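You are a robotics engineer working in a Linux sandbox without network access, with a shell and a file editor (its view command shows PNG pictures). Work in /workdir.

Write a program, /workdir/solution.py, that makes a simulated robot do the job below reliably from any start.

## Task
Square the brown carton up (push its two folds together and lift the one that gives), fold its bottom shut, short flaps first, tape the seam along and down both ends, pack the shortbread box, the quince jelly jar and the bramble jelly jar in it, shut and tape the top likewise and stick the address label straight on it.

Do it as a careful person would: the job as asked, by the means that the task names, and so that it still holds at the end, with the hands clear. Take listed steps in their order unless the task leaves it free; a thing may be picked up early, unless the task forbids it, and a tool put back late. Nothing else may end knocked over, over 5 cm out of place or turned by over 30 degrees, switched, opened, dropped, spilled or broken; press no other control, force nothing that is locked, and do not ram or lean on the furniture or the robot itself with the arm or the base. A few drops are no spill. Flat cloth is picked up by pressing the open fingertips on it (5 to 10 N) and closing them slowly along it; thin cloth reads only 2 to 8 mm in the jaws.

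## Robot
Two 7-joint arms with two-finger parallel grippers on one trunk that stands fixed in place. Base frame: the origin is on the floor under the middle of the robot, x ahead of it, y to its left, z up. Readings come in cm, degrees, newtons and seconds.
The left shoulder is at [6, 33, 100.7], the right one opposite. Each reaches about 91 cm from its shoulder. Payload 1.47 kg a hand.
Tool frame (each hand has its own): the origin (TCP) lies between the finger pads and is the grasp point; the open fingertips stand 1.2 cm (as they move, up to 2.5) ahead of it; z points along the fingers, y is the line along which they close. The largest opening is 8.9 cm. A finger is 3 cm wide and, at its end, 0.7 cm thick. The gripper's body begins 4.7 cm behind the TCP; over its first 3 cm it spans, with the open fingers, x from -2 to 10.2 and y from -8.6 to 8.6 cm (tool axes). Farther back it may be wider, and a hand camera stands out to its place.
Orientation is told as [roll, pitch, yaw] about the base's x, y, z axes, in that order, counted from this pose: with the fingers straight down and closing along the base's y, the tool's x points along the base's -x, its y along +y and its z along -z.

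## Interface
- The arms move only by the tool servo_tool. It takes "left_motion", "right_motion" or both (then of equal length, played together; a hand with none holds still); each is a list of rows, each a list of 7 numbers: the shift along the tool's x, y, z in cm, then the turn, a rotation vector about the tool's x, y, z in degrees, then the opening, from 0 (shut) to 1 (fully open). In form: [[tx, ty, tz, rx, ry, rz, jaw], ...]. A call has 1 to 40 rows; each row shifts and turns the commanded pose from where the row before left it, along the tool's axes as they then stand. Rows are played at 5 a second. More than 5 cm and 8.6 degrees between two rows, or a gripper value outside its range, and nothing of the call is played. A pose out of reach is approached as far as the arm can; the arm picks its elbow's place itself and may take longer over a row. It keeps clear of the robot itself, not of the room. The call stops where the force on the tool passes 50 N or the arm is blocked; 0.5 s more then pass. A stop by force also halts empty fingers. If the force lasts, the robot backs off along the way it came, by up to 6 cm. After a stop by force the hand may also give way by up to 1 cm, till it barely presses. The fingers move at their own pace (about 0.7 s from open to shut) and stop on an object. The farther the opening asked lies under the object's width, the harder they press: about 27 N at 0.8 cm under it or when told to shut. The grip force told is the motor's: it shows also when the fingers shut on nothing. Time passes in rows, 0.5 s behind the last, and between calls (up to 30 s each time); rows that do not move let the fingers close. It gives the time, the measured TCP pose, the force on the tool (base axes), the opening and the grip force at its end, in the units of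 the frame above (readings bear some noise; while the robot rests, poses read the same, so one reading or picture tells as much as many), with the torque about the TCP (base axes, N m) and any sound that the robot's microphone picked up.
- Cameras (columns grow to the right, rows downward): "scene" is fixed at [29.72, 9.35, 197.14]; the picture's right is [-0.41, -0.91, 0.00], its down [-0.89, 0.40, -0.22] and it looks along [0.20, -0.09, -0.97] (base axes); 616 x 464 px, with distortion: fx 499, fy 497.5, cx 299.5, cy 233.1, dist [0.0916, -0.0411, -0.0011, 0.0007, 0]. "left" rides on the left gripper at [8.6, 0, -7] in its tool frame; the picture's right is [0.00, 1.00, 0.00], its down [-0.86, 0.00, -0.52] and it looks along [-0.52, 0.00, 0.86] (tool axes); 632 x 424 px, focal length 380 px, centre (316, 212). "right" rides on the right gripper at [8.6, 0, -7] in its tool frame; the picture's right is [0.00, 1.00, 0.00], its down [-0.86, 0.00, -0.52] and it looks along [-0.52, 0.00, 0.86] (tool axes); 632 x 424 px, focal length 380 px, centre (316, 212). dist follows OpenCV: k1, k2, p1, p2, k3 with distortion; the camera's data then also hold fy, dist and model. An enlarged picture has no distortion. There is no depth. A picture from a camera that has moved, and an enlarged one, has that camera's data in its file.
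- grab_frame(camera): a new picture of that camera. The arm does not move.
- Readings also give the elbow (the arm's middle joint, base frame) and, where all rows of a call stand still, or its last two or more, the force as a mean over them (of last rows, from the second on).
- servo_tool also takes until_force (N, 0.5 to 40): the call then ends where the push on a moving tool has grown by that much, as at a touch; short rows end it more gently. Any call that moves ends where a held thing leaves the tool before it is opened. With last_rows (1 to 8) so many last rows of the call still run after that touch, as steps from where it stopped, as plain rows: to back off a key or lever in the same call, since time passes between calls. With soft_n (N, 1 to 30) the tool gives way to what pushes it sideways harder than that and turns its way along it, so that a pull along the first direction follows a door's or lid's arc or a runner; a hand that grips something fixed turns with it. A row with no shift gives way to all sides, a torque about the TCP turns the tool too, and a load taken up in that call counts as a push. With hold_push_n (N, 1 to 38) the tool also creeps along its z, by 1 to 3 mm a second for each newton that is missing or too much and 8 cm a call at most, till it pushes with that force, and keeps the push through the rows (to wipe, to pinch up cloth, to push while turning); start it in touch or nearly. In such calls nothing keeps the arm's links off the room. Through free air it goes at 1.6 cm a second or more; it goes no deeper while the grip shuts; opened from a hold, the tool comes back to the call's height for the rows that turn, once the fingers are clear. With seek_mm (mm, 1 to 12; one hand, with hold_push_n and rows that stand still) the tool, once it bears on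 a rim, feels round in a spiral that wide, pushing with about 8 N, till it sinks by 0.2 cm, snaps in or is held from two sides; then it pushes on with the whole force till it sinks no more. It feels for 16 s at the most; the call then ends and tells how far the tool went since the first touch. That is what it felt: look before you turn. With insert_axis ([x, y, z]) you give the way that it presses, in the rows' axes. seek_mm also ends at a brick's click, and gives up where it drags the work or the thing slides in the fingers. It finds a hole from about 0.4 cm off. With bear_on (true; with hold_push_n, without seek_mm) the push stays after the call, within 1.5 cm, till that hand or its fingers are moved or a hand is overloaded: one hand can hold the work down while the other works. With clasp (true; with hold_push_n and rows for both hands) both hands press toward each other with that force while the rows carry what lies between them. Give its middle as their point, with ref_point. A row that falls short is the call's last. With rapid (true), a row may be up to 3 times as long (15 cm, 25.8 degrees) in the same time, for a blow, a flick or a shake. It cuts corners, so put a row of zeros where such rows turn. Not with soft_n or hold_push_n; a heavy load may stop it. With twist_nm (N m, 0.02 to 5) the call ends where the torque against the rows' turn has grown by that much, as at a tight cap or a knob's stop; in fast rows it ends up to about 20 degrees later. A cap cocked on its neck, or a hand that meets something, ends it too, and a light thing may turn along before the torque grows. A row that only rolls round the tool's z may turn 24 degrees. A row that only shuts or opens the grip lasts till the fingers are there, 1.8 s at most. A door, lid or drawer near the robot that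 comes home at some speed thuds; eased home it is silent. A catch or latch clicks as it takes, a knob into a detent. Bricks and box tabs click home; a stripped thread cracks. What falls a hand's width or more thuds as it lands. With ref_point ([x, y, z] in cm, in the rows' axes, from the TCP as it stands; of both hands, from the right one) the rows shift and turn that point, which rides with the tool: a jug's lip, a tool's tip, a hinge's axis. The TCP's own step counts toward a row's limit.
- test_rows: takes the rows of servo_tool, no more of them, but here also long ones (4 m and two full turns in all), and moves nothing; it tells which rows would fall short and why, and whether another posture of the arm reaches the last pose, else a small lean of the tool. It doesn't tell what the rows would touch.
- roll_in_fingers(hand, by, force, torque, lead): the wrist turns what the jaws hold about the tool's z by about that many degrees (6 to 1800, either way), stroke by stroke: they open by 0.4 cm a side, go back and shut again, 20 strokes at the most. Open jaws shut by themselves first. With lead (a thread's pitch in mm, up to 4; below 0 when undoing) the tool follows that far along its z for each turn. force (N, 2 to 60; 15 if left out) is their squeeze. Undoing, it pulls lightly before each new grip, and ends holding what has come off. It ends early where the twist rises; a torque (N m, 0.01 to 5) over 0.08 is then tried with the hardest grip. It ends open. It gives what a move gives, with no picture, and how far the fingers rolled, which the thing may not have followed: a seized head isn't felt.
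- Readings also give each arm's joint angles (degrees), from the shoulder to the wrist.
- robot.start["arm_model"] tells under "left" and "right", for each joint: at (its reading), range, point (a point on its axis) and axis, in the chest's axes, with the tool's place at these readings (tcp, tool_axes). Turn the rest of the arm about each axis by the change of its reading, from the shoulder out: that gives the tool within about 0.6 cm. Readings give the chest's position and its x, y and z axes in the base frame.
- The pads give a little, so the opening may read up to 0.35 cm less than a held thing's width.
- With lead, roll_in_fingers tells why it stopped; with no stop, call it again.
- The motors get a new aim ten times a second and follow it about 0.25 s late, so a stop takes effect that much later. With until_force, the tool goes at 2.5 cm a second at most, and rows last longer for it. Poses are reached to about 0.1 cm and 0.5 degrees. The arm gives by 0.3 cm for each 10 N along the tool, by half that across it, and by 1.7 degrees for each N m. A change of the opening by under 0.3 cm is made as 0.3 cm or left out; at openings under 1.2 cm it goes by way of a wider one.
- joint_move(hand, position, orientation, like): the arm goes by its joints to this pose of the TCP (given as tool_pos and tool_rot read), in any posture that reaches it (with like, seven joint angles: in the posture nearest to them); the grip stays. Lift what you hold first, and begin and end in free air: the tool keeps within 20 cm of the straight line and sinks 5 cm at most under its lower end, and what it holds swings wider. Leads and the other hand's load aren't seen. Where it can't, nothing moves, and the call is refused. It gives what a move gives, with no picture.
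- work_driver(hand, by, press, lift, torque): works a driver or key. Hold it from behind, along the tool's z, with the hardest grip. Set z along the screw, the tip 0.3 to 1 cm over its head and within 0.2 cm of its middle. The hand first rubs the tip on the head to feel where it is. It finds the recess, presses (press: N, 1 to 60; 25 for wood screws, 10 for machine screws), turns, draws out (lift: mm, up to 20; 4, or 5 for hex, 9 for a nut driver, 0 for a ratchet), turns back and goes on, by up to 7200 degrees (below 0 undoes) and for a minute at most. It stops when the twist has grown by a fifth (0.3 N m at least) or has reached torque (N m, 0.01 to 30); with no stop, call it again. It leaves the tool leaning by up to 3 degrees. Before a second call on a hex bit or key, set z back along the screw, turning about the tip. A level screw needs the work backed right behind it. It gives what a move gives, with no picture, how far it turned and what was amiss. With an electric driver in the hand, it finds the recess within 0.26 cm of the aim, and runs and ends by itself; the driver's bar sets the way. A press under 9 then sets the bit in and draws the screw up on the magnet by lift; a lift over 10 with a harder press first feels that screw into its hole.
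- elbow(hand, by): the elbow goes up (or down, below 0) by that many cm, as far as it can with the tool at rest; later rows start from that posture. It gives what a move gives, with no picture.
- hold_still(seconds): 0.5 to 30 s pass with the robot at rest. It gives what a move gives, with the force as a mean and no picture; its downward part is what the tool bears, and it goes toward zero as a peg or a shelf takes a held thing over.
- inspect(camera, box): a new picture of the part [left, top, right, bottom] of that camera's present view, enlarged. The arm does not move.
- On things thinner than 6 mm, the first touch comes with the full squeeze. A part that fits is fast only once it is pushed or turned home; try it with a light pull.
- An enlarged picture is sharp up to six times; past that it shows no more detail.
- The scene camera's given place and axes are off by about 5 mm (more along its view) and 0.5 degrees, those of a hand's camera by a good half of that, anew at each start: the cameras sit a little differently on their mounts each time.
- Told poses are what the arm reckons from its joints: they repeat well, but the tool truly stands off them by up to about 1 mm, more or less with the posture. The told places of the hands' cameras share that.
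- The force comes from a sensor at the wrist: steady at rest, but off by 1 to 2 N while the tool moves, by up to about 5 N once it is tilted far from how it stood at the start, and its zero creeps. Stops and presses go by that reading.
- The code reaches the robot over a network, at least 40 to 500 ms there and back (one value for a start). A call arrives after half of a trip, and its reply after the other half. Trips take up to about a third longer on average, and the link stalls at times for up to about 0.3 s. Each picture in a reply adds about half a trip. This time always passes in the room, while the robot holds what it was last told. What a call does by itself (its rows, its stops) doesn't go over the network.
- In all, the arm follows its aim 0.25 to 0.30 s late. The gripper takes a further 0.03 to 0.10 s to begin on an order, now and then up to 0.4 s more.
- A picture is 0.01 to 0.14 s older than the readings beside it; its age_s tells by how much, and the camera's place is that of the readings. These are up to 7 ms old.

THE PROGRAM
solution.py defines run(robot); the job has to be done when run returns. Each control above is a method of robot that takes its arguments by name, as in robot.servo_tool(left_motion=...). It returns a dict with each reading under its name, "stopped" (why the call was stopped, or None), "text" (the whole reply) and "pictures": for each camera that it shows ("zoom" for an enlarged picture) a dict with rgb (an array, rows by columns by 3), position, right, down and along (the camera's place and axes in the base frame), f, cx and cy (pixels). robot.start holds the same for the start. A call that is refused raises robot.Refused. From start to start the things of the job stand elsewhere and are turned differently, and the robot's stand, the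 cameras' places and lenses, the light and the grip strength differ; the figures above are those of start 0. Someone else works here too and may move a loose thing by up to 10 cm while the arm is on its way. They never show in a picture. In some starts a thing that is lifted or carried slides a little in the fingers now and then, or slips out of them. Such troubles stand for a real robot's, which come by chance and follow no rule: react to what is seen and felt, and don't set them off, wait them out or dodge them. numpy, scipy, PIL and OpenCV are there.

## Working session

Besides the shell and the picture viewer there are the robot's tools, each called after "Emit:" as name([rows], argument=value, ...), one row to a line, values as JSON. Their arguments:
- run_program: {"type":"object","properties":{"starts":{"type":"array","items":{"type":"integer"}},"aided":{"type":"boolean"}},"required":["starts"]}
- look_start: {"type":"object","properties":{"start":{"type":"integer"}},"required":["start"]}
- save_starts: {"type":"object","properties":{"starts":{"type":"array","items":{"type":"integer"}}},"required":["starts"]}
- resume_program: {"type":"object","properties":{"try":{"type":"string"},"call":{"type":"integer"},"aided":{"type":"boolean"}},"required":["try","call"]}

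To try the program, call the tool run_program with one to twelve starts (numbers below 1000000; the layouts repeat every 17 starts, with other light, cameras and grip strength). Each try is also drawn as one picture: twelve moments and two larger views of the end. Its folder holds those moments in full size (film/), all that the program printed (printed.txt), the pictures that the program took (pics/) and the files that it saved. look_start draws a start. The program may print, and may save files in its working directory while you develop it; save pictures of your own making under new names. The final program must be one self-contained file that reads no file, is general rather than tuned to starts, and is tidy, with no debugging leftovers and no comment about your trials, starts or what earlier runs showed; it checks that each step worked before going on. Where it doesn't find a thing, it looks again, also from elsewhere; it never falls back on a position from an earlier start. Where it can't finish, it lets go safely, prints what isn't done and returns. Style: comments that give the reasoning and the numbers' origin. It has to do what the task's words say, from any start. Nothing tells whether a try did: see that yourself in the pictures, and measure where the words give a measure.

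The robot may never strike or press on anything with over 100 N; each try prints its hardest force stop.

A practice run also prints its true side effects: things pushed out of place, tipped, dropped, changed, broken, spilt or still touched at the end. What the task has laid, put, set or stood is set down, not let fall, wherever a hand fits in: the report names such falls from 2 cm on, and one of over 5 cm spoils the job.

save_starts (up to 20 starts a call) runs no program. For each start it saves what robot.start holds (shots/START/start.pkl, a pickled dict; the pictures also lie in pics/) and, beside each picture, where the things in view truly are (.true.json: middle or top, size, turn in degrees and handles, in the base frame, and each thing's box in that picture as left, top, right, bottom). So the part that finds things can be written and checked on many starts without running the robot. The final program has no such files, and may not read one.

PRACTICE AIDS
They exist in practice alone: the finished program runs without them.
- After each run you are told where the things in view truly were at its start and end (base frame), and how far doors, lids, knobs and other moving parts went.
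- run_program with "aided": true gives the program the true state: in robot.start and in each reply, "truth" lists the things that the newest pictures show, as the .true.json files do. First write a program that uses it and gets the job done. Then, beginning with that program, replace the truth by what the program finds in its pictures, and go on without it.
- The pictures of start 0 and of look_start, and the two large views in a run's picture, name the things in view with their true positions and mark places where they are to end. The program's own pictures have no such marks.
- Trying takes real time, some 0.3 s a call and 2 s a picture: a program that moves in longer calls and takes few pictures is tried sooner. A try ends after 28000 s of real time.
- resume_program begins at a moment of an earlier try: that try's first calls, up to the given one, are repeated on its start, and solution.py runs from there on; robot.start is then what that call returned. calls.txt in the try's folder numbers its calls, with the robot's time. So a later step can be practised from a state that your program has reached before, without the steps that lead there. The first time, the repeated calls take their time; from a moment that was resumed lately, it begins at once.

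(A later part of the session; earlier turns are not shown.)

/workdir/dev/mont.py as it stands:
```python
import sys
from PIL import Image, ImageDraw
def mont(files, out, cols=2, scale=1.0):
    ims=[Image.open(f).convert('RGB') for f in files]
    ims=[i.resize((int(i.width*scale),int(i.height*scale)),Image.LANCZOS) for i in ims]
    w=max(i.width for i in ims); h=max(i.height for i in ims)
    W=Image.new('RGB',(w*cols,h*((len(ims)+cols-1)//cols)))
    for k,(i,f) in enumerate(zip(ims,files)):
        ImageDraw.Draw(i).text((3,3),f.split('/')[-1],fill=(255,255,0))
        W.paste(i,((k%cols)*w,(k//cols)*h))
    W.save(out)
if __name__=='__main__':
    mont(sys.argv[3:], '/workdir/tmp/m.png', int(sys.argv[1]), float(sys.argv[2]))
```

Emit:
run_program(starts=[126,117,34,17], aided=true)

```text
start 126: the program ran to its end; ended at 595 s after 206 calls; force stops 0; side effects: none; picture: runs/111_start126/film.png
truly, at the start (base frame, cm): brown carton middle [61.8, 20.3, 74.2], turned -75.0 degrees; shortbread box middle [75.4, 40.4, 76.2], turned -26.0 degrees; brown carton inside top [58.0, 19.3, 80.3], turned -75.0 degrees; quince jelly jar middle [62.7, 39.0, 77.0], turned -6.0 degrees; bramble jelly jar middle [57.9, 55.7, 77.0], turned -175.0 degrees; address label middle [66.7, -32.0, 81.5], turned -125.0 degrees; brown carton back bottom flap middle [57.5, 6.8, 75.0], turned to 0.0 degrees (shut 90.0, open 0.0); brown carton back wall middle [64.9, 8.8, 75.0], turned to 178.0 degrees (shut 90.0, open 0.0); brown carton front bottom flap middle [54.4, 18.4, 74.2], turned to 0.0 degrees (shut 90.0, open 0.0); brown carton left bottom flap middle [53.6, 22.8, 74.8], turned to 0.0 degrees (shut 90.0, open 0.0); brown carton back top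 flap middle [72.3, 10.8, 75.0], turned to 0.0 degrees (shut 90.0, open 0.0); red tape gun middle [71.9, -13.8, 76.9], turned 5.0 degrees; brown carton left wall middle [60.6, 24.7, 74.8], turned to 2.0 degrees (shut 90.0, open 0.0); brown carton left top flap middle [67.6, 26.6, 74.8], turned to 0.0 degrees (shut 90.0, open 0.0); brown carton front top flap middle [69.2, 22.3, 74.2], turned to 0.0 degrees (shut 90.0, open 0.0)
truly, at the end (base frame, cm): brown carton middle [61.8, 20.3, 74.2], turned -75.0 degrees; shortbread box middle [75.4, 40.4, 76.2], turned -26.0 degrees; brown carton inside top [58.0, 19.3, 80.3], turned -75.0 degrees; quince jelly jar middle [62.7, 39.0, 77.0], turned -6.0 degrees; bramble jelly jar middle [57.9, 55.7, 77.0], turned -175.0 degrees; address label middle [66.7, -32.0, 81.5], turned -125.0 degrees; brown carton left bottom flap middle [53.6, 22.8, 74.8], turned to 0.0 degrees (shut 90.0, open 0.0); brown carton left wall middle [60.6, 24.7, 74.8], turned to 2.0 degrees (shut 90.0, open 0.0); label stand middle [68.9, -33.5, 77.7], turned -125.0 degrees; brown carton left top flap middle [67.6, 26.6, 74.8], turned to 0.0 degrees (shut 90.0, open 0.0); brown carton front bottom flap middle [54.4, 18.4, 74.2], turned to 0.0 degrees (shut 90.0, open 0.0); brown carton front top flap middle [69.2, 22.3, 74.2], turned to 0.0 degrees (shut 90.0, open 0.0); red tape gun middle [72.2, -13.9, 76.9], turned 4.0 degrees; brown carton back wall middle [64.9, 8.8, 75.0], turned to 178.0 degrees (shut 90.0, open 0.0); brown carton back bottom flap middle [57.5, 6.8, 75.0], turned to 0.0 degrees (shut 90.0, open 0.0); brown carton back top flap middle [72.3, 10.8, 75.0], turned to 0.0 degrees (shut 90.0, open 0.0)
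truly, parts that move: brown carton back bottom flap turns from 90 (shut) to 0 (open) degrees: 0 at the start, 0 to 0 on the way, 0 at the end; brown carton back wall turns from 90 (shut) to 0 (open) degrees: 178 at the start, 178 to 178 on the way, 178 at the end; brown carton front bottom flap turns from 90 (shut) to 0 (open) degrees: 0 at the start, 0 to 0 on the way, 0 at the end; brown carton left bottom flap turns from 90 (shut) to 0 (open) degrees: 0 at the start, 0 to 0 on the way, 0 at the end; brown carton back top flap turns from 90 (shut) to 0 (open) degrees: 0 at the start, 0 to 0 on the way, 0 at the end; brown carton left wall turns from 90 (shut) to 0 (open) degrees: 2 at the start, 2 to 2 on the way, 2 at the end; brown carton left top flap turns from 90 (shut) to 0 (open) degrees: 0 at the start, 0 to 0 on the way, 0 at the end; brown carton front top flap turns from 90 (shut) to 0 (open) degrees: 0 at the start, 0 to 0 on the way, 0 at the end

start 117: the program ran to its end; ended at 579 s after 206 calls; force stops 0; side effects: none; picture: runs/111_start117/film.png
truly, at the start (base frame, cm): shortbread box middle [74.0, 40.6, 76.2], turned 155.0 degrees; brown carton inside top [65.7, 22.0, 80.3], turned -120.0 degrees; quince jelly jar middle [59.2, 42.4, 77.0], turned -111.0 degrees; bramble jelly jar middle [63.5, 53.9, 77.0], turned 61.0 degrees; address label middle [73.9, -29.9, 81.5], turned -111.0 degrees; brown carton right bottom flap middle [54.6, 9.3, 74.4], turned to -0.0 degrees (shut 90.0, open 0.0); brown carton right wall middle [60.9, 5.7, 74.4], turned to 2.0 degrees (shut 90.0, open 0.0); brown carton back bottom flap middle [56.5, 13.4, 75.0], turned to 0.0 degrees (shut 90.0, open 0.0); brown carton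 right top flap middle [67.2, 2.1, 74.4], turned to -0.0 degrees (shut 90.0, open 0.0); brown carton back wall middle [63.2, 9.6, 75.0], turned to 178.0 degrees (shut 90.0, open 0.0); brown carton back top flap middle [69.8, 5.8, 75.0], turned to 0.0 degrees (shut 90.0, open 0.0); red tape gun middle [71.9, -13.8, 76.9], turned 5.0 degrees; brown carton left bottom flap middle [65.1, 27.5, 74.8], turned to 0.0 degrees (shut 90.0, open 0.0); brown carton front bottom flap middle [62.5, 23.8, 74.2], turned to 0.0 degrees (shut 90.0, open 0.0)
truly, at the end (base frame, cm): brown carton middle [69.1, 20.0, 74.2], turned -120.0 degrees; shortbread box middle [74.0, 40.6, 76.2], turned 155.0 degrees; brown carton inside top [65.7, 22.0, 80.3], turned -120.0 degrees; quince jelly jar middle [59.2, 42.4, 77.0], turned -111.0 degrees; bramble jelly jar middle [63.5, 53.9, 77.0], turned 61.0 degrees; address label middle [73.9, -29.9, 81.5], turned -111.0 degrees; brown carton left bottom flap middle [65.1, 27.5, 74.8], turned to 0.0 degrees (shut 90.0, open 0.0); brown carton front bottom flap middle [62.5, 23.8, 74.2], turned to 0.0 degrees (shut 90.0, open 0.0); brown carton back bottom flap middle [56.5, 13.4, 75.0], turned to 0.0 degrees (shut 90.0, open 0.0); brown carton left wall middle [71.4, 23.9, 74.8], turned to 2.0 degrees (shut 90.0, open 0.0); label stand middle [76.4, -30.9, 77.7], turned -111.0 degrees; brown carton back wall middle [63.2, 9.6, 75.0], turned to 178.0 degrees (shut 90.0, open 0.0); red tape gun middle [71.9, -14.0, 76.9], turned 4.0 degrees; brown carton left top flap middle [77.7, 20.3, 74.8], turned to 0.0 degrees (shut 90.0, open 0.0); brown carton front top flap middle [75.8, 16.2, 74.2], turned to 0.0 degrees (shut 90.0, open 0.0); brown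 carton back top flap middle [69.8, 5.8, 75.0], turned to 0.0 degrees (shut 90.0, open 0.0)
truly, parts that move: brown carton right bottom flap turns from 90 (shut) to 0 (open) degrees: -0 at the start, -0 to -0 on the way, -0 at the end; brown carton right wall turns from 90 (shut) to 0 (open) degrees: 2 at the start, 2 to 2 on the way, 2 at the end; brown carton back bottom flap turns from 90 (shut) to 0 (open) degrees: 0 at the start, 0 to 0 on the way, 0 at the end; brown carton right top flap turns from 90 (shut) to 0 (open) degrees: -0 at the start, -0 to -0 on the way, -0 at the end; brown carton back wall turns from 90 (shut) to 0 (open) degrees: 178 at the start, 178 to 178 on the way, 178 at the end; brown carton back top flap turns from 90 (shut) to 0 (open) degrees: 0 at the start, 0 to 0 on the way, 0 at the end; brown carton left bottom flap turns from 90 (shut) to 0 (open) degrees: 0 at the start, 0 to 0 on the way, 0 at the end; brown carton front bottom flap turns from 90 (shut) to 0 (open) degrees: 0 at the start, 0 to 0 on the way, 0 at the end

start 34: the program ran to its end; ended at 668 s after 234 calls; force stops 0; side effects: none; picture: runs/111_start34/film.png
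truly, at the start (base frame, cm): shortbread box middle [64.6, 41.2, 76.2], turned -163.0 degrees; brown carton inside top [65.5, 11.0, 80.3], turned -93.0 degrees; quince jelly jar middle [55.6, 31.9, 77.0], turned -65.0 degrees; bramble jelly jar middle [71.6, 27.9, 77.0], turned -4.0 degrees; address label middle [62.9, -43.2, 81.5], turned -75.0 degrees; brown carton right bottom flap middle [61.4, -5.4, 74.4], turned to -0.0 degrees (shut 90.0, open 0.0); brown carton back bottom flap middle [61.3, -0.9, 75.0], turned to 0.0 degrees (shut 90.0, open 0.0); brown carton back wall middle [68.9, -1.2, 75.0], turned to 178.0 degrees (shut 90.0, open 0.0); brown carton front bottom flap middle [61.8, 11.1, 74.2], turned to 0.0 degrees (shut 90.0, open 0.0); red tape gun middle [71.9, -23.8, 76.9], turned 5.0 degrees; brown carton left bottom flap middle [62.4, 15.6, 74.8], turned to 0.0 degrees (shut 90.0, open 0.0); brown carton back top flap middle [76.5, -1.5, 75.0], turned to 0.0 degrees (shut 90.0, open 0.0); label stand middle [65.5, -42.5, 77.7], turned -75.0 degrees; brown carton left wall middle [69.6, 15.3, 74.8], turned to 2.0 degrees (shut 90.0, open 0.0)
truly, at the end (base frame, cm): brown carton middle [69.4, 10.8, 74.2], turned -93.0 degrees; shortbread box middle [64.6, 41.2, 76.2], turned -163.0 degrees; brown carton inside top [65.5, 11.0, 80.3], turned -93.0 degrees; quince jelly jar middle [55.6, 31.9, 77.0], turned -65.0 degrees; bramble jelly jar middle [71.6, 27.9, 77.0], turned -4.0 degrees; address label middle [62.9, -43.2, 81.5], turned -75.0 degrees; label stand middle [65.5, -42.5, 77.7], turned -75.0 degrees; brown carton left bottom flap middle [62.4, 15.6, 74.8], turned to 0.0 degrees (shut 90.0, open 0.0); red tape gun middle [72.1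, -23.8, 76.9], turned 5.0 degrees; brown carton left wall middle [69.6, 15.3, 74.8], turned to 2.0 degrees (shut 90.0, open 0.0); brown carton front bottom flap middle [61.8, 11.1, 74.2], turned to 0.0 degrees (shut 90.0, open 0.0); brown carton right bottom flap middle [61.4, -5.4, 74.4], turned to -0.0 degrees (shut 90.0, open 0.0); brown carton left top flap middle [76.9, 15.0, 74.8], turned to 0.0 degrees (shut 90.0, open 0.0); brown carton back bottom flap middle [61.3, -0.9, 75.0], turned to 0.0 degrees (shut 90.0, open 0.0); brown carton front top flap middle [77.0, 10.4, 74.2], turned to 0.0 degrees (shut 90.0, open 0.0)
truly, parts that move: brown carton right bottom flap turns from 90 (shut) to 0 (open) degrees: -0 at the start, -0 to -0 on the way, -0 at the end; brown carton back bottom flap turns from 90 (shut) to 0 (open) degrees: 0 at the start, 0 to 0 on the way, 0 at the end; brown carton back wall turns from 90 (shut) to 0 (open) degrees: 178 at the start, 178 to 178 on the way, 178 at the end; brown carton front bottom flap turns from 90 (shut) to 0 (open) degrees: 0 at the start, 0 to 0 on the way, 0 at the end; brown carton left bottom flap turns from 90 (shut) to 0 (open) degrees: 0 at the start, 0 to 0 on the way, 0 at the end; brown carton back top flap turns from 90 (shut) to 0 (open) degrees: 0 at the start, 0 to 0 on the way, 0 at the end; brown carton left wall turns from 90 (shut) to 0 (open) degrees: 2 at the start, 2 to 2 on the way, 2 at the end; brown carton left top flap turns from 90 (shut) to 0 (open) degrees: 0 at the start, 0 to 0 on the way, 0 at the end

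start 17: the program ran to its end; ended at 605 s after 206 calls; force stops 0; side effects: none; picture: runs/111_start17/film.png
truly, at the start (base frame, cm): brown carton middle [69.4, 10.8, 74.2], turned -93.0 degrees; shortbread box middle [64.6, 41.2, 76.2], turned -163.0 degrees; brown carton inside top [65.5, 11.0, 80.3], turned -93.0 degrees; quince jelly jar middle [55.6, 31.9, 77.0], turned -65.0 degrees; bramble jelly jar middle [71.6, 27.9, 77.0], turned -4.0 degrees; address label middle [62.9, -43.2, 81.5], turned -75.0 degrees; brown carton right bottom flap middle [61.4, -5.4, 74.4], turned to -0.0 degrees (shut 90.0, open 0.0); brown carton back bottom flap middle [61.3, -0.9, 75.0], turned to 0.0 degrees (shut 90.0, open 0.0); brown carton left bottom flap middle [62.4, 15.6, 74.8], turned to 0.0 degrees (shut 90.0, open 0.0); brown carton front bottom flap middle [61.8, 11.1, 74.2], turned to 0.0 degrees (shut 90.0, open 0.0); brown carton back wall middle [68.9, -1.2, 75.0], turned to 178.0 degrees (shut 90.0, open 0.0); brown carton left wall middle [69.6, 15.3, 74.8], turned to 2.0 degrees (shut 90.0, open 0.0); red tape gun middle [71.9, -23.8, 76.9], turned 5.0 degrees; brown carton back top flap middle [76.5, -1.5, 75.0], turned to 0.0 degrees (shut 90.0, open 0.0); brown carton left top flap middle [76.9, 15.0, 74.8], turned to 0.0 degrees (shut 90.0, open 0.0)
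truly, at the end (base frame, cm): brown carton middle [69.4, 10.8, 74.2], turned -93.0 degrees; shortbread box middle [64.6, 41.2, 76.2], turned -163.0 degrees; brown carton inside top [65.5, 11.0, 80.3], turned -93.0 degrees; quince jelly jar middle [55.6, 31.9, 77.0], turned -65.0 degrees; bramble jelly jar middle [71.6, 27.9, 77.0], turned -4.0 degrees; address label middle [62.9, -43.2, 81.5], turned -75.0 degrees; label stand middle [65.5, -42.5, 77.7], turned -75.0 degrees; brown carton left bottom flap middle [62.4, 15.6, 74.8], turned to 0.0 degrees (shut 90.0, open 0.0); red tape gun middle [72.0, -23.8, 76.9], turned 4.0 degrees; brown carton left wall middle [69.6, 15.3, 74.8], turned to 2.0 degrees (shut 90.0, open 0.0); brown carton front bottom flap middle [61.8, 11.1, 74.2], turned to 0.0 degrees (shut 90.0, open 0.0); brown carton right bottom flap middle [61.4, -5.4, 74.4], turned to -0.0 degrees (shut 90.0, open 0.0); brown carton left top flap middle [76.9, 15.0, 74.8], turned to 0.0 degrees (shut 90.0, open 0.0); brown carton back bottom flap middle [61.3, -0.9, 75.0], turned to 0.0 degrees (shut 90.0, open 0.0); brown carton front top flap middle [77.0, 10.4, 74.2], turned to 0.0 degrees (shut 90.0, open 0.0)
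truly, parts that move: brown carton right bottom flap turns from 90 (shut) to 0 (open) degrees: -0 at the start, -0 to -0 on the way, -0 at the end; brown carton back bottom flap turns from 90 (shut) to 0 (open) degrees: 0 at the start, 0 to 0 on the way, 0 at the end; brown carton left bottom flap turns from 90 (shut) to 0 (open) degrees: 0 at the start, 0 to 0 on the way, 0 at the end; brown carton front bottom flap turns from 90 (shut) to 0 (open) degrees: 0 at the start, 0 to 0 on the way, 0 at the end; brown carton back wall turns from 90 (shut) to 0 (open) degrees: 178 at the start, 178 to 178 on the way, 178 at the end; brown carton left wall turns from 90 (shut) to 0 (open) degrees: 2 at the start, 2 to 2 on the way, 2 at the end; brown carton back top flap turns from 90 (shut) to 0 (open) degrees: 0 at the start, 0 to 0 on the way, 0 at the end; brown carton left top flap turns from 90 (shut) to 0 (open) degrees: 0 at the start, 0 to 0 on the way, 0 at the end
```

```bash
cd /workdir; for d in runs/111_*; do echo $d; grep -c "==== cycle" $d/log.txt; grep -B1 '^!!' $d/log.txt | grep -v '^--' | cut -c1-150; done
```

```text
runs/111_start117
14
runs/111_start126
14
runs/111_start17
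14
runs/111_start34
14
172 [487] pick_gun:1551 R 61.8,-23.9,88.0 F -1,1,-0 w0.0 j 1,54,12,51,-2,105,-165 stopped in row 7 (right hand): the held thing left the tool
!!  Dropped the right hand lost what it held ['pick_gun:1551', 'go:569', 'move:546', 'note:511']
   HANDLE [-4.8, -1.71, 8.22] [-6.9, 2.0, 1.2, 2.4, 0.2, -0.1]
!!  Setback the tape gun sits askew in the fingers ['attempt:835', '<lambda>:2025', 'pick_gun:1552', 'held_gun:1562']
```

```bash
cd /workdir; src/lg 109:126 413 480 | grep -v "FIT gun\|overviews\|see_carton\|withdraw\|search_gun\|find_gun" | cut -c1-190 | head -50; d=runs/109_start126; python dev/mont.py 3 0.7 $(ls $d/v4[01]*_right.png | tail -3) $(ls $d/v4[2-9]*_right.png | tail -2) $d/film/11*
```

```text
413 [948] fetch_gun:1519 R 56.0,-1.4,98.5 F -1,0,0 w8.9
414 PIC v414_right fetch_gun:1519
415 [951] fetch_gun:1519 R 55.0,-31.0,106.0 F -0,0,-0 w8.9
   FIT red lv5.0 [] -> [57.77, 12.23] -69.0 [] m0.93
416 [954] fetch_gun:1531 R 65.0,2.2,102.0 F -0,0,0 w8.9
417 [956] fetch_gun:1531 R 65.0,2.2,102.0 F -0,0,0 w4.9
418 [964] fetch_gun:1532 R 65.0,2.2,83.0 F -0,0,0 w4.9
419 [965] fetch_gun:1533 R 65.0,2.2,82.5 F -0,0,0 w4.9
420 [966] fetch_gun:1533 R 65.0,2.2,82.0 F -0,0,0 w4.9
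421 [967] fetch_gun:1533 R 65.1,2.2,81.9 F -2,-0,7 w4.9
422 [968] fetch_gun:1533 R 65.1,2.2,81.9 F -3,-1,12 w5.0
423 [968] fetch_gun:1533 R 65.1,2.2,81.9 F -4,-1,15 w5.0
424 [973] fetch_gun:1534 R 70.0,-15.2,82.0 F 0,0,2 w4.9 stopped in row 21 (right hand): the held thing left the tool
425 [980] fetch_gun:1534 L 55.0,31.0,106.0 F 0,-0,-0 w8.8 R 71.9,-12.2,81.7 F -4,-2,13 w5.1
426 [982] fetch_gun:1535 R 70.0,-12.7,89.2 F -0,0,-0 w4.9 stopped in row 3 (right hand): the held thing left the tool
427 [983] fetch_gun:1535 L 55.1,31.0,106.0 F 0,-0,0 w8.8 R 67.4,-13.4,100.7 F -0,0,-1 w4.9
   FIT red lv5.0 [] -> [60.23, -14.68] 1.3 [] m1.00
432 [996] gun_is_home:1739 R 55.0,-31.0,106.0 F -0,0,-0 w8.9
   FIT card lv10.6 [90, 50, 86] -> [71.03, 23.55] -30.2 [90.0, 44.0, 86.0, 50.0, 86.0, -0.0, 1.0, 1.0, 0.0] m0.82
   FIT card lv10.6 [90, 90, 90] -> [71.04, 23.56] -30.2 [90.0, 91.0, 90.0, 90.0, 90.0, -0.0, 1.0, 1.0, 0.0] m0.88
439 [1011] carry:1319 L 56.6,31.6,96.4 F 0,-1,0 w3.5 R 74.4,11.0,96.1 F -1,-1,-0 w3.6
440 [1016] carry:1320 L 57.4,31.2,88.1 F 0,-1,0 w3.5 R 74.6,11.4,89.0 F -1,-1,3 w3.6 stopped in row 11 (right hand): the force on the tool changed by as much as was asked; the commanded pose
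!!  Setback something was in the way ['achieve:823', '<lambda>:1305', 'carry:1320', 'approach:577']
   FIT card lv10.6 [90, 50, 86] -> [70.85, 23.51] -30.1 [90.0, 47.0, 86.0, 47.0, 86.0, -0.0, 0.0, 1.0, 1.0] m0.80
   FIT card lv10.6 [90, 90, 90] -> [70.85, 23.53] -30.1 [90.0, 91.0, 90.0, 90.0, 90.0, -1.0, 0.0, 1.0, 1.0] m0.84
453 [1047] carry:1319 L 56.3,31.7,96.3 F 0,-1,0 w3.6 R 74.3,11.1,96.3 F -1,-0,0 w3.5
454 [1052] carry:1320 L 57.1,31.2,87.8 F 0,-1,0 w3.6 R 74.5,11.6,89.0 F -2,-1,3 w3.6 stopped in row 11 (right hand): the force on the tool changed by as much as was asked; the commanded pose
!!  Setback something was in the way ['achieve:823', '<lambda>:1305', 'carry:1320', 'approach:577']
   FIT card lv10.6 [90, 50, 86] -> [70.87, 23.44] -29.9 [90.0, 47.0, 86.0, 46.0, 85.0, -0.0, 0.0, 1.0, 1.0] m0.80
   FIT card lv10.6 [90, 90, 90] -> [70.89, 23.45] -29.8 [90.0, 91.0, 90.0, 90.0, 90.0, -0.0, -0.0, 1.0, 1.0] m0.84
467 [1083] carry:1319 L 56.3,31.5,96.3 F 0,-1,0 w3.6 R 74.3,11.0,96.4 F -1,-1,0 w3.6
468 [1088] carry:1320 L 57.1,31.0,87.7 F 0,-1,0 w3.6 R 74.4,11.6,89.0 F -1,-1,2 w3.6 stopped in row 11 (right hand): the force on the tool changed by as much as was asked; the commanded pose
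!!  Setback something was in the way ['achieve:823', '<lambda>:1305', 'carry:1320', 'approach:577']
   FIT card lv10.6 [90, 50, 86] -> [70.77, 23.35] -30.0 [90.0, 47.0, 86.0, 46.0, 86.0, -0.0, 0.0, 1.0, 1.0] m0.80
   FIT card lv10.6 [90, 90, 90] -> [70.79, 23.36] -30.0 [90.0, 91.0, 90.0, 90.0, 90.0, -0.0, 0.0, 1.0, 1.0] m0.84
!!  Failed something was in the way ['attempt:835', 'done:1760', 'bring:1305', 'achieve:829']
===== end 480
```

View /workdir/tmp/m.png

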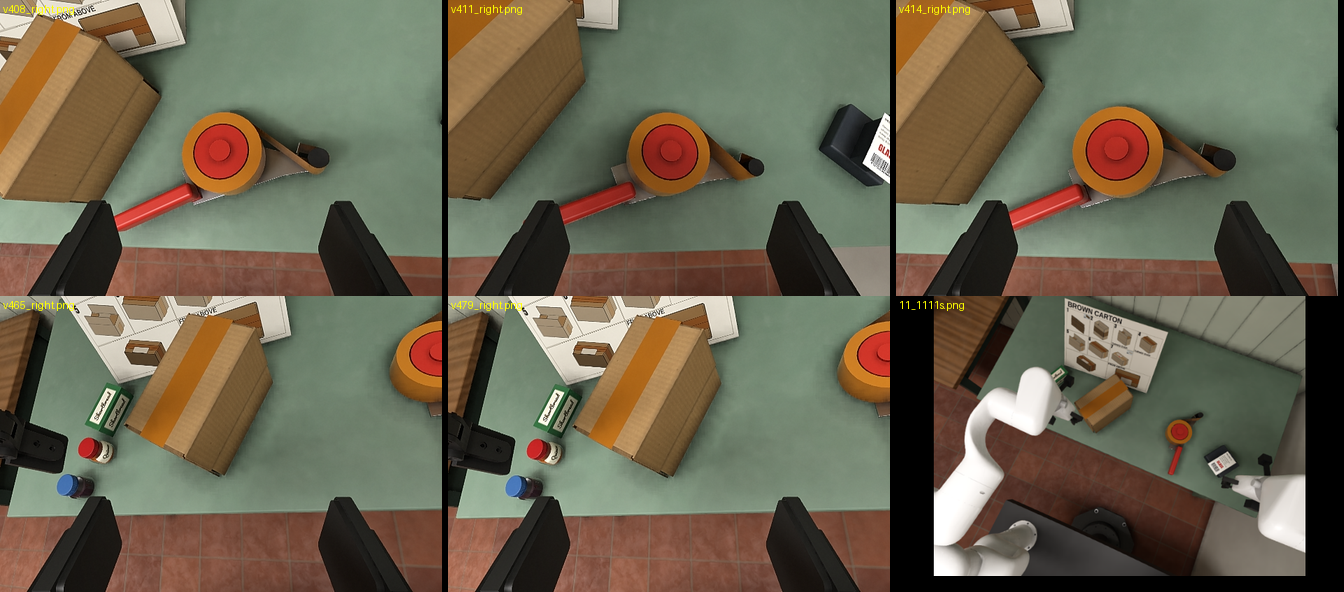

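```bash
cd /workdir; wc -l src/p*.py; cat src/mk; cat src/p0_head.py
```

```text
    80 src/p0_head.py
   324 src/p1_see.py
   222 src/p2_move.py
  1306 src/p3_job.py
  1932 total
#!/usr/bin/env python3
"""mk [final] | mk [last=N] [from=RUNDIR:N] [extra.py]"""
import sys, os, glob, py_compile
os.chdir('/workdir/src')
s = ''.join(open(f).read() for f in sorted(glob.glob('p[0-9]_*.py')))
if 'final' not in sys.argv:
    cfg = ''; extra = ''
    for a in sys.argv[1:]:
        if a.startswith('last='): cfg += f'LAST = {a[5:]}\n'
        elif a.startswith('from='):
            *d, n = a[5:].split(':'); d = glob.glob('/workdir/runs/' + ('_start'.join(d) if len(d) > 1 else d[0] + '*'))[0]; st = open(f'{d}/state{n}.txt').read()
            cfg += f'FIRST = {n}\nSTATE = {st}\n'; print(os.path.basename(d), 'call', eval(st)[1])
        else: extra += open(a).read()
    s += open('dbg.py').read().replace('#CONFIG\n', cfg) + extra
open('/workdir/solution.py', 'w').write(s); py_compile.compile('/workdir/solution.py', doraise=True)
"""Makes up the flat carton, packs it, tapes it and labels it.

Lengths are in cm, angles in degrees and forces in newtons, in the base frame.
The file has four parts: geometry, seeing, moving, and the steps of the job.
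"""
import contextlib
import math
import re
from collections import namedtuple

import cv2
import numpy as np
from scipy.spatial.transform import Rotation

# ---------------------------------------------------------------- geometry

X, Y, UP = np.eye(3)
HANDS = ("left", "right")
SHOULDER = {"left": np.array([6, 33, 100.7]), "right": np.array([6, -33, 100.7])}
FINGERS_DOWN = np.diag([-1.0, 1.0, -1.0])  # the tool's axes at roll, pitch and yaw 0

# The carton, measured on it. Its creases lie in the board's inner face.
LENGTH, WIDTH, BOARD, FLAP = 21.0, 12.0, 0.35, 6.1
LONG_WALL, SHORT_WALL = 9.1, 8.4  # the short flaps are creased one board lower at each end
OPEN_END = LONG_WALL / 2 + FLAP  # from the walls' middle to the rim of open flaps
SHUT_END = LONG_WALL / 2 + BOARD  # and to the outside of shut ones
SIDE = WIDTH / 2 + BOARD
END = LENGTH / 2 + BOARD


class Failed(Exception):
    """A step did not work and cannot be made good."""


def vec(*values):
    return np.array(values, float)


def unit(v):
    return np.asarray(v, float) / np.linalg.norm(v)


def sind(angle):
    return math.sin(math.radians(angle))


def cosd(angle):
    return math.cos(math.radians(angle))


def wrap(angle, period=360):
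    return (angle + period / 2) % period - period / 2


def heading(yaw):
    return vec(cosd(yaw), sind(yaw), 0)


def bearing(v):
    return math.degrees(math.atan2(v[1], v[0]))


def flat_distance(a, b):
    return math.hypot(a[0] - b[0], a[1] - b[1])


def turn(axis, angle):
    return cv2.Rodrigues(unit(axis) * math.radians(angle))[0]


def rpy(roll, pitch, yaw):
    return Rotation.from_euler("xyz", [roll, pitch, yaw], degrees=True).as_matrix() @ FINGERS_DOWN


def frame(z, x):
    """Axes with the given z, and x as near to the given one as can be."""
    z = unit(z)
    x = unit(x - z * np.dot(x, z))
    return np.column_stack([x, np.cross(z, x), z])
```

```bash
cd /workdir; cat src/p2_move.py
```

```text
# ---------------------------------------------------------------- moving

Pose = namedtuple("Pose", "at axes jaw", defaults=(None,))  # of the TCP; jaw None: as it is
STROKE = 8.88  # the jaws' full opening
HALF_FINGER = 1.5
MOST_ROWS = 40  # in one call
CAMERA_AT = vec(8.6, 0, -7)  # in the tool's frame, with the picture's right, down and depth
CAMERA_AXES = np.array([[0, 1, 0], [-0.856, 0, -0.517], [-0.517, 0, 0.856]])
READY = {"left": vec(55, 31, 106), "right": vec(55, -31, 106)}  # 10 cm above the tallest carton
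EASY_JOINTS = (0, 10, 0, 100, 0, 70, 0)  # elbow up and every joint far from its ends
# From the arm's model: upper arm and forearm (65) less a margin, and the wrist's middle,
# which lies behind the TCP and beside the tool's axis.
ARM, WRIST, WRIST_OFFSET = 63.0, 24.7, 7.6


class Setback(Exception):
    """A move went otherwise than meant; the step may be tried afresh."""


class Dropped(Setback):
    """The held thing has left the fingers."""


def tips_at(point, axes, jaw):
    """The pose that has the middle between the fingertips at point.

    The fingers swing on links of 5.5 cm, so they reach farther the more they close.
    """
    ahead = math.sqrt(5.5 ** 2 - (jaw * STROKE / 2 - 0.9) ** 2) - 2.98
    return Pose(point - axes[:, 2] * ahead, axes, jaw)


def camera_at(eye, target, up=X):
    """The pose, with open fingers, from which the hand's camera looks from eye at target."""
    along = unit(target - eye)
    right = unit(np.cross(along, up))
    axes = np.column_stack([right, np.cross(along, right), along]) @ CAMERA_AXES
    axes = Rotation.from_matrix(axes).as_matrix()
    return Pose(eye - axes @ CAMERA_AT, axes, 1)


def shifted(pose, shift, jaw=None):
    return Pose(pose.at + shift, pose.axes, pose.jaw if jaw is None else jaw)


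def beyond_reach(hand, pose):
    x, y, z = pose.axes.T @ (pose.at - SHOULDER[hand])
    return max(0, math.hypot(math.hypot(x, y) - WRIST_OFFSET, z - WRIST) - ARM)


def within_reach(hand, pose):
    """The pose, drawn in toward the shoulder as far as the arm needs."""
    inward = -heading(bearing(pose.at - pose.axes[:, 2] * WRIST - SHOULDER[hand]))
    for _ in range(3):
        pose = shifted(pose, inward * beyond_reach(hand, pose))
    return pose


def leant(hand, pose):
    """The pose, with the wrist tipped toward the shoulder as far as the arm needs, and that angle."""
    axis = np.cross(pose.at - SHOULDER[hand], UP)
    for angle in range(46):
        tipped = pose._replace(axes=turn(axis, angle) @ pose.axes)
        if not beyond_reach(hand, tipped):
            break
    return tipped, angle


class Arms:
    """Moves the hands through poses in the base frame and keeps track of where they are told to be.

    That is not where they are: the arms give like springs, and a push is made by aiming
    into the thing.
    """

    def __init__(self, robot):
        self.robot = robot
        self.last = robot.start
        self.aim = {hand: Pose(None, None, 1) for hand in HANDS}
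        self.carrying = None  # the hand that holds a thing; no move changes its grip
        self.heard = []
        self.settle()

    def measured(self, hand):
        return Pose(vec(*self.last[hand + "_tool_pos"]), rpy(*self.last[hand + "_tool_rot"]), self.aim[hand].jaw)

    def force(self, hand):
        return vec(*self.last[hand + "_ft_force"])

    def width(self, hand):
        return self.last[hand + "_grip_width"]

    def settle(self, hands=HANDS):
        """Takes the measured pose for the aim, as the robot does after a stop."""
        for hand in hands:
            self.aim[hand] = self.measured(hand)

    def note(self, reply):
        """Takes in a move's reply, and returns why it was stopped, if it was."""
        self.last = reply
        self.heard += re.findall(r"rip|snap|thud", " ".join(re.findall(r"heard: (.*)", reply["text"])))
        hand = self.carrying
        if hand and re.search(rf"\({hand} hand\): the held thing left|^(?!.*hand\)).*held thing left", reply["stopped"] or ""):
            self.carrying = None
            self.settle()
            raise Dropped(f"the {hand} hand lost what it held")
        return reply["stopped"]

    def interpolate(self, paths, step, swing):
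        """One pose a row for each hand; the hands pass their n-th waypoints together."""
        trails = {hand: [self.aim[hand]] for hand in paths}
        for k in range(max(map(len, paths.values()))):
            legs = {}
            for hand, path in paths.items():
                here, there = trails[hand][-1], path[min(k, len(path) - 1)]
                legs[hand] = (here, there.at - here.at, Rotation.from_matrix(here.axes.T @ there.axes).as_rotvec(),
                              here.jaw if there.jaw is None or hand == self.carrying else there.jaw)
            count = max(1, *(math.ceil(max(np.linalg.norm(shift) / step, np.degrees(np.linalg.norm(spin)) / swing))
                             for _, shift, spin, _ in legs.values()))
            for hand, (here, shift, spin, jaw) in legs.items():
                trails[hand] += [Pose(here.at + shift * s, here.axes @ cv2.Rodrigues(spin * s)[0], jaw)
                                 for s in np.arange(1, count + 1) / count]
        return {hand: trail[1:] for hand, trail in trails.items()}

    def rows(self, hand, trail):
        rows = []
        for here, there in zip([self.aim[hand]] + trail, trail):
            spin = Rotation.from_matrix(here.axes.T @ there.axes).as_rotvec(degrees=True)
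            rows.append([float(v) for v in (*here.axes.T @ (there.at - here.at), *spin, min(1, max(0, there.jaw)))])
        return rows

    def move(self, step=4.0, swing=8.0, touch=None, **paths):
        """Plays lists of poses (left=, right=), at most step cm and swing degrees a row.

        With touch, it ends where the push has grown by that much, and returns whether it did.
        """
        trails, shortfalls = self.interpolate(paths, step, swing), 0
        while trails:
            motions = {hand + "_motion": self.rows(hand, trail[:MOST_ROWS]) for hand, trail in trails.items()}
            before = dict(self.aim)
            stop = self.note(self.robot.servo_tool(**motions, **({"until_force": touch} if touch else {})))
            text = self.last["text"]
            row = re.search(r"(?:stopped in|as far as the arm can:) row (\d+)", text)
            done = min(int(row[1]) if row else MOST_ROWS, *map(len, trails.values()))
            self.aim.update({hand: trail[done - 1] for hand, trail in trails.items()})
            short = re.findall(r"(left|right) hand out of reach", text)
            self.settle(HANDS if stop else short)
            shortfalls += bool(short)
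            if "as was asked" in text:
                return True
            if stop and "left the tool" not in text:
                raise Setback(f"the arm was stopped: {stop}")
            if "leant on" in text or shortfalls > 2:
                raise Setback("the arm met something or fell short")
            rest = {hand: trail[done:] for hand, trail in trails.items() if trail[done:]}
            if stop:
                # Card that only passed between the fingers counts as held too. Go on, and
                # give a resting hand back the push that the stop took from it.
                rest = {hand: trails[hand][done - 1:] if hand in trails else [before[hand]] for hand in HANDS}
            trails = rest and self.interpolate(rest, step * 1.05, swing * 1.05)
        return False

    def go(self, hand, *poses, **options):
        return self.move(**{hand: poses}, **options)

    def shift(self, hand, shift, **options):
        return self.go(hand, shifted(self.aim[hand], shift), **options)

    def approach(self, **options):
        """A move through what should be free air. 10 N is twice the sensor's error on the move."""
        if self.move(touch=10, **options):
            raise Setback("something was in the way")

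    def grip(self, hand, jaw):
        self.go(hand, *[self.aim[hand]._replace(jaw=jaw)] * 2)

    def press(self, hand, normal, force, zero, stiffness=15, limit=2.5):
        """Creeps against a face until it pushes back with that force; at most limit cm."""
        gone = 0
        for _ in range(14):
            missing = force - (self.force(hand) - zero) @ normal
            if abs(missing) < max(1, 0.12 * force):
                break
            creep = float(np.clip(missing / stiffness, -0.5, 0.5))
            gone += creep
            if gone > limit:
                raise Setback("what was to be pressed gave way")
            self.shift(hand, -normal * creep)
        return gone

    def travel(self, hand, pose, like=EASY_JOINTS):
        """A long way through free air. It goes by the joints, which rows would wind up to their ends."""
        pose = within_reach(hand, pose)
        goal = dict(hand=hand, position=pose.at.tolist(), like=[float(q) for q in like],
                    orientation=Rotation.from_matrix(pose.axes @ FINGERS_DOWN).as_euler("xyz", degrees=True).tolist())
        # From a stretched or twisted posture there may be no way. Rows then bring the hand high
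        # in front of its shoulder, where it has room to swing, and next lower its fingers.
        here = self.aim[hand]
        roomy = here._replace(at=READY[hand] + UP * 6)
        lowered = roomy._replace(axes=cv2.Rodrigues(np.cross(UP, here.axes[:, 2]))[0] @ here.axes)
        for detour in (roomy, lowered, None):
            try:
                stop = self.note(self.robot.joint_move(**goal))
                break
            except self.robot.Refused as refusal:
                if detour is None:
                    raise Setback(f"the {hand} arm finds no way: {refusal}") from None
                self.go(hand, within_reach(hand, detour))
        self.settle(HANDS if stop else [hand])
        if stop:
            raise Setback(f"the arm was stopped: {stop}")
        if pose.jaw not in (None, self.aim[hand].jaw):
            self.grip(hand, pose.jaw)

    def raise_elbow(self, hand):
        with contextlib.suppress(self.robot.Refused):  # it is as high as it goes
            self.settle(HANDS if self.note(self.robot.elbow(hand=hand, by=8)) else [hand])

    def ready(self, hand):
        if np.linalg.norm(self.aim[hand].at - READY[hand]) > 1:
            self.travel(hand, Pose(READY[hand], rpy(0, 0, 180)))
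```

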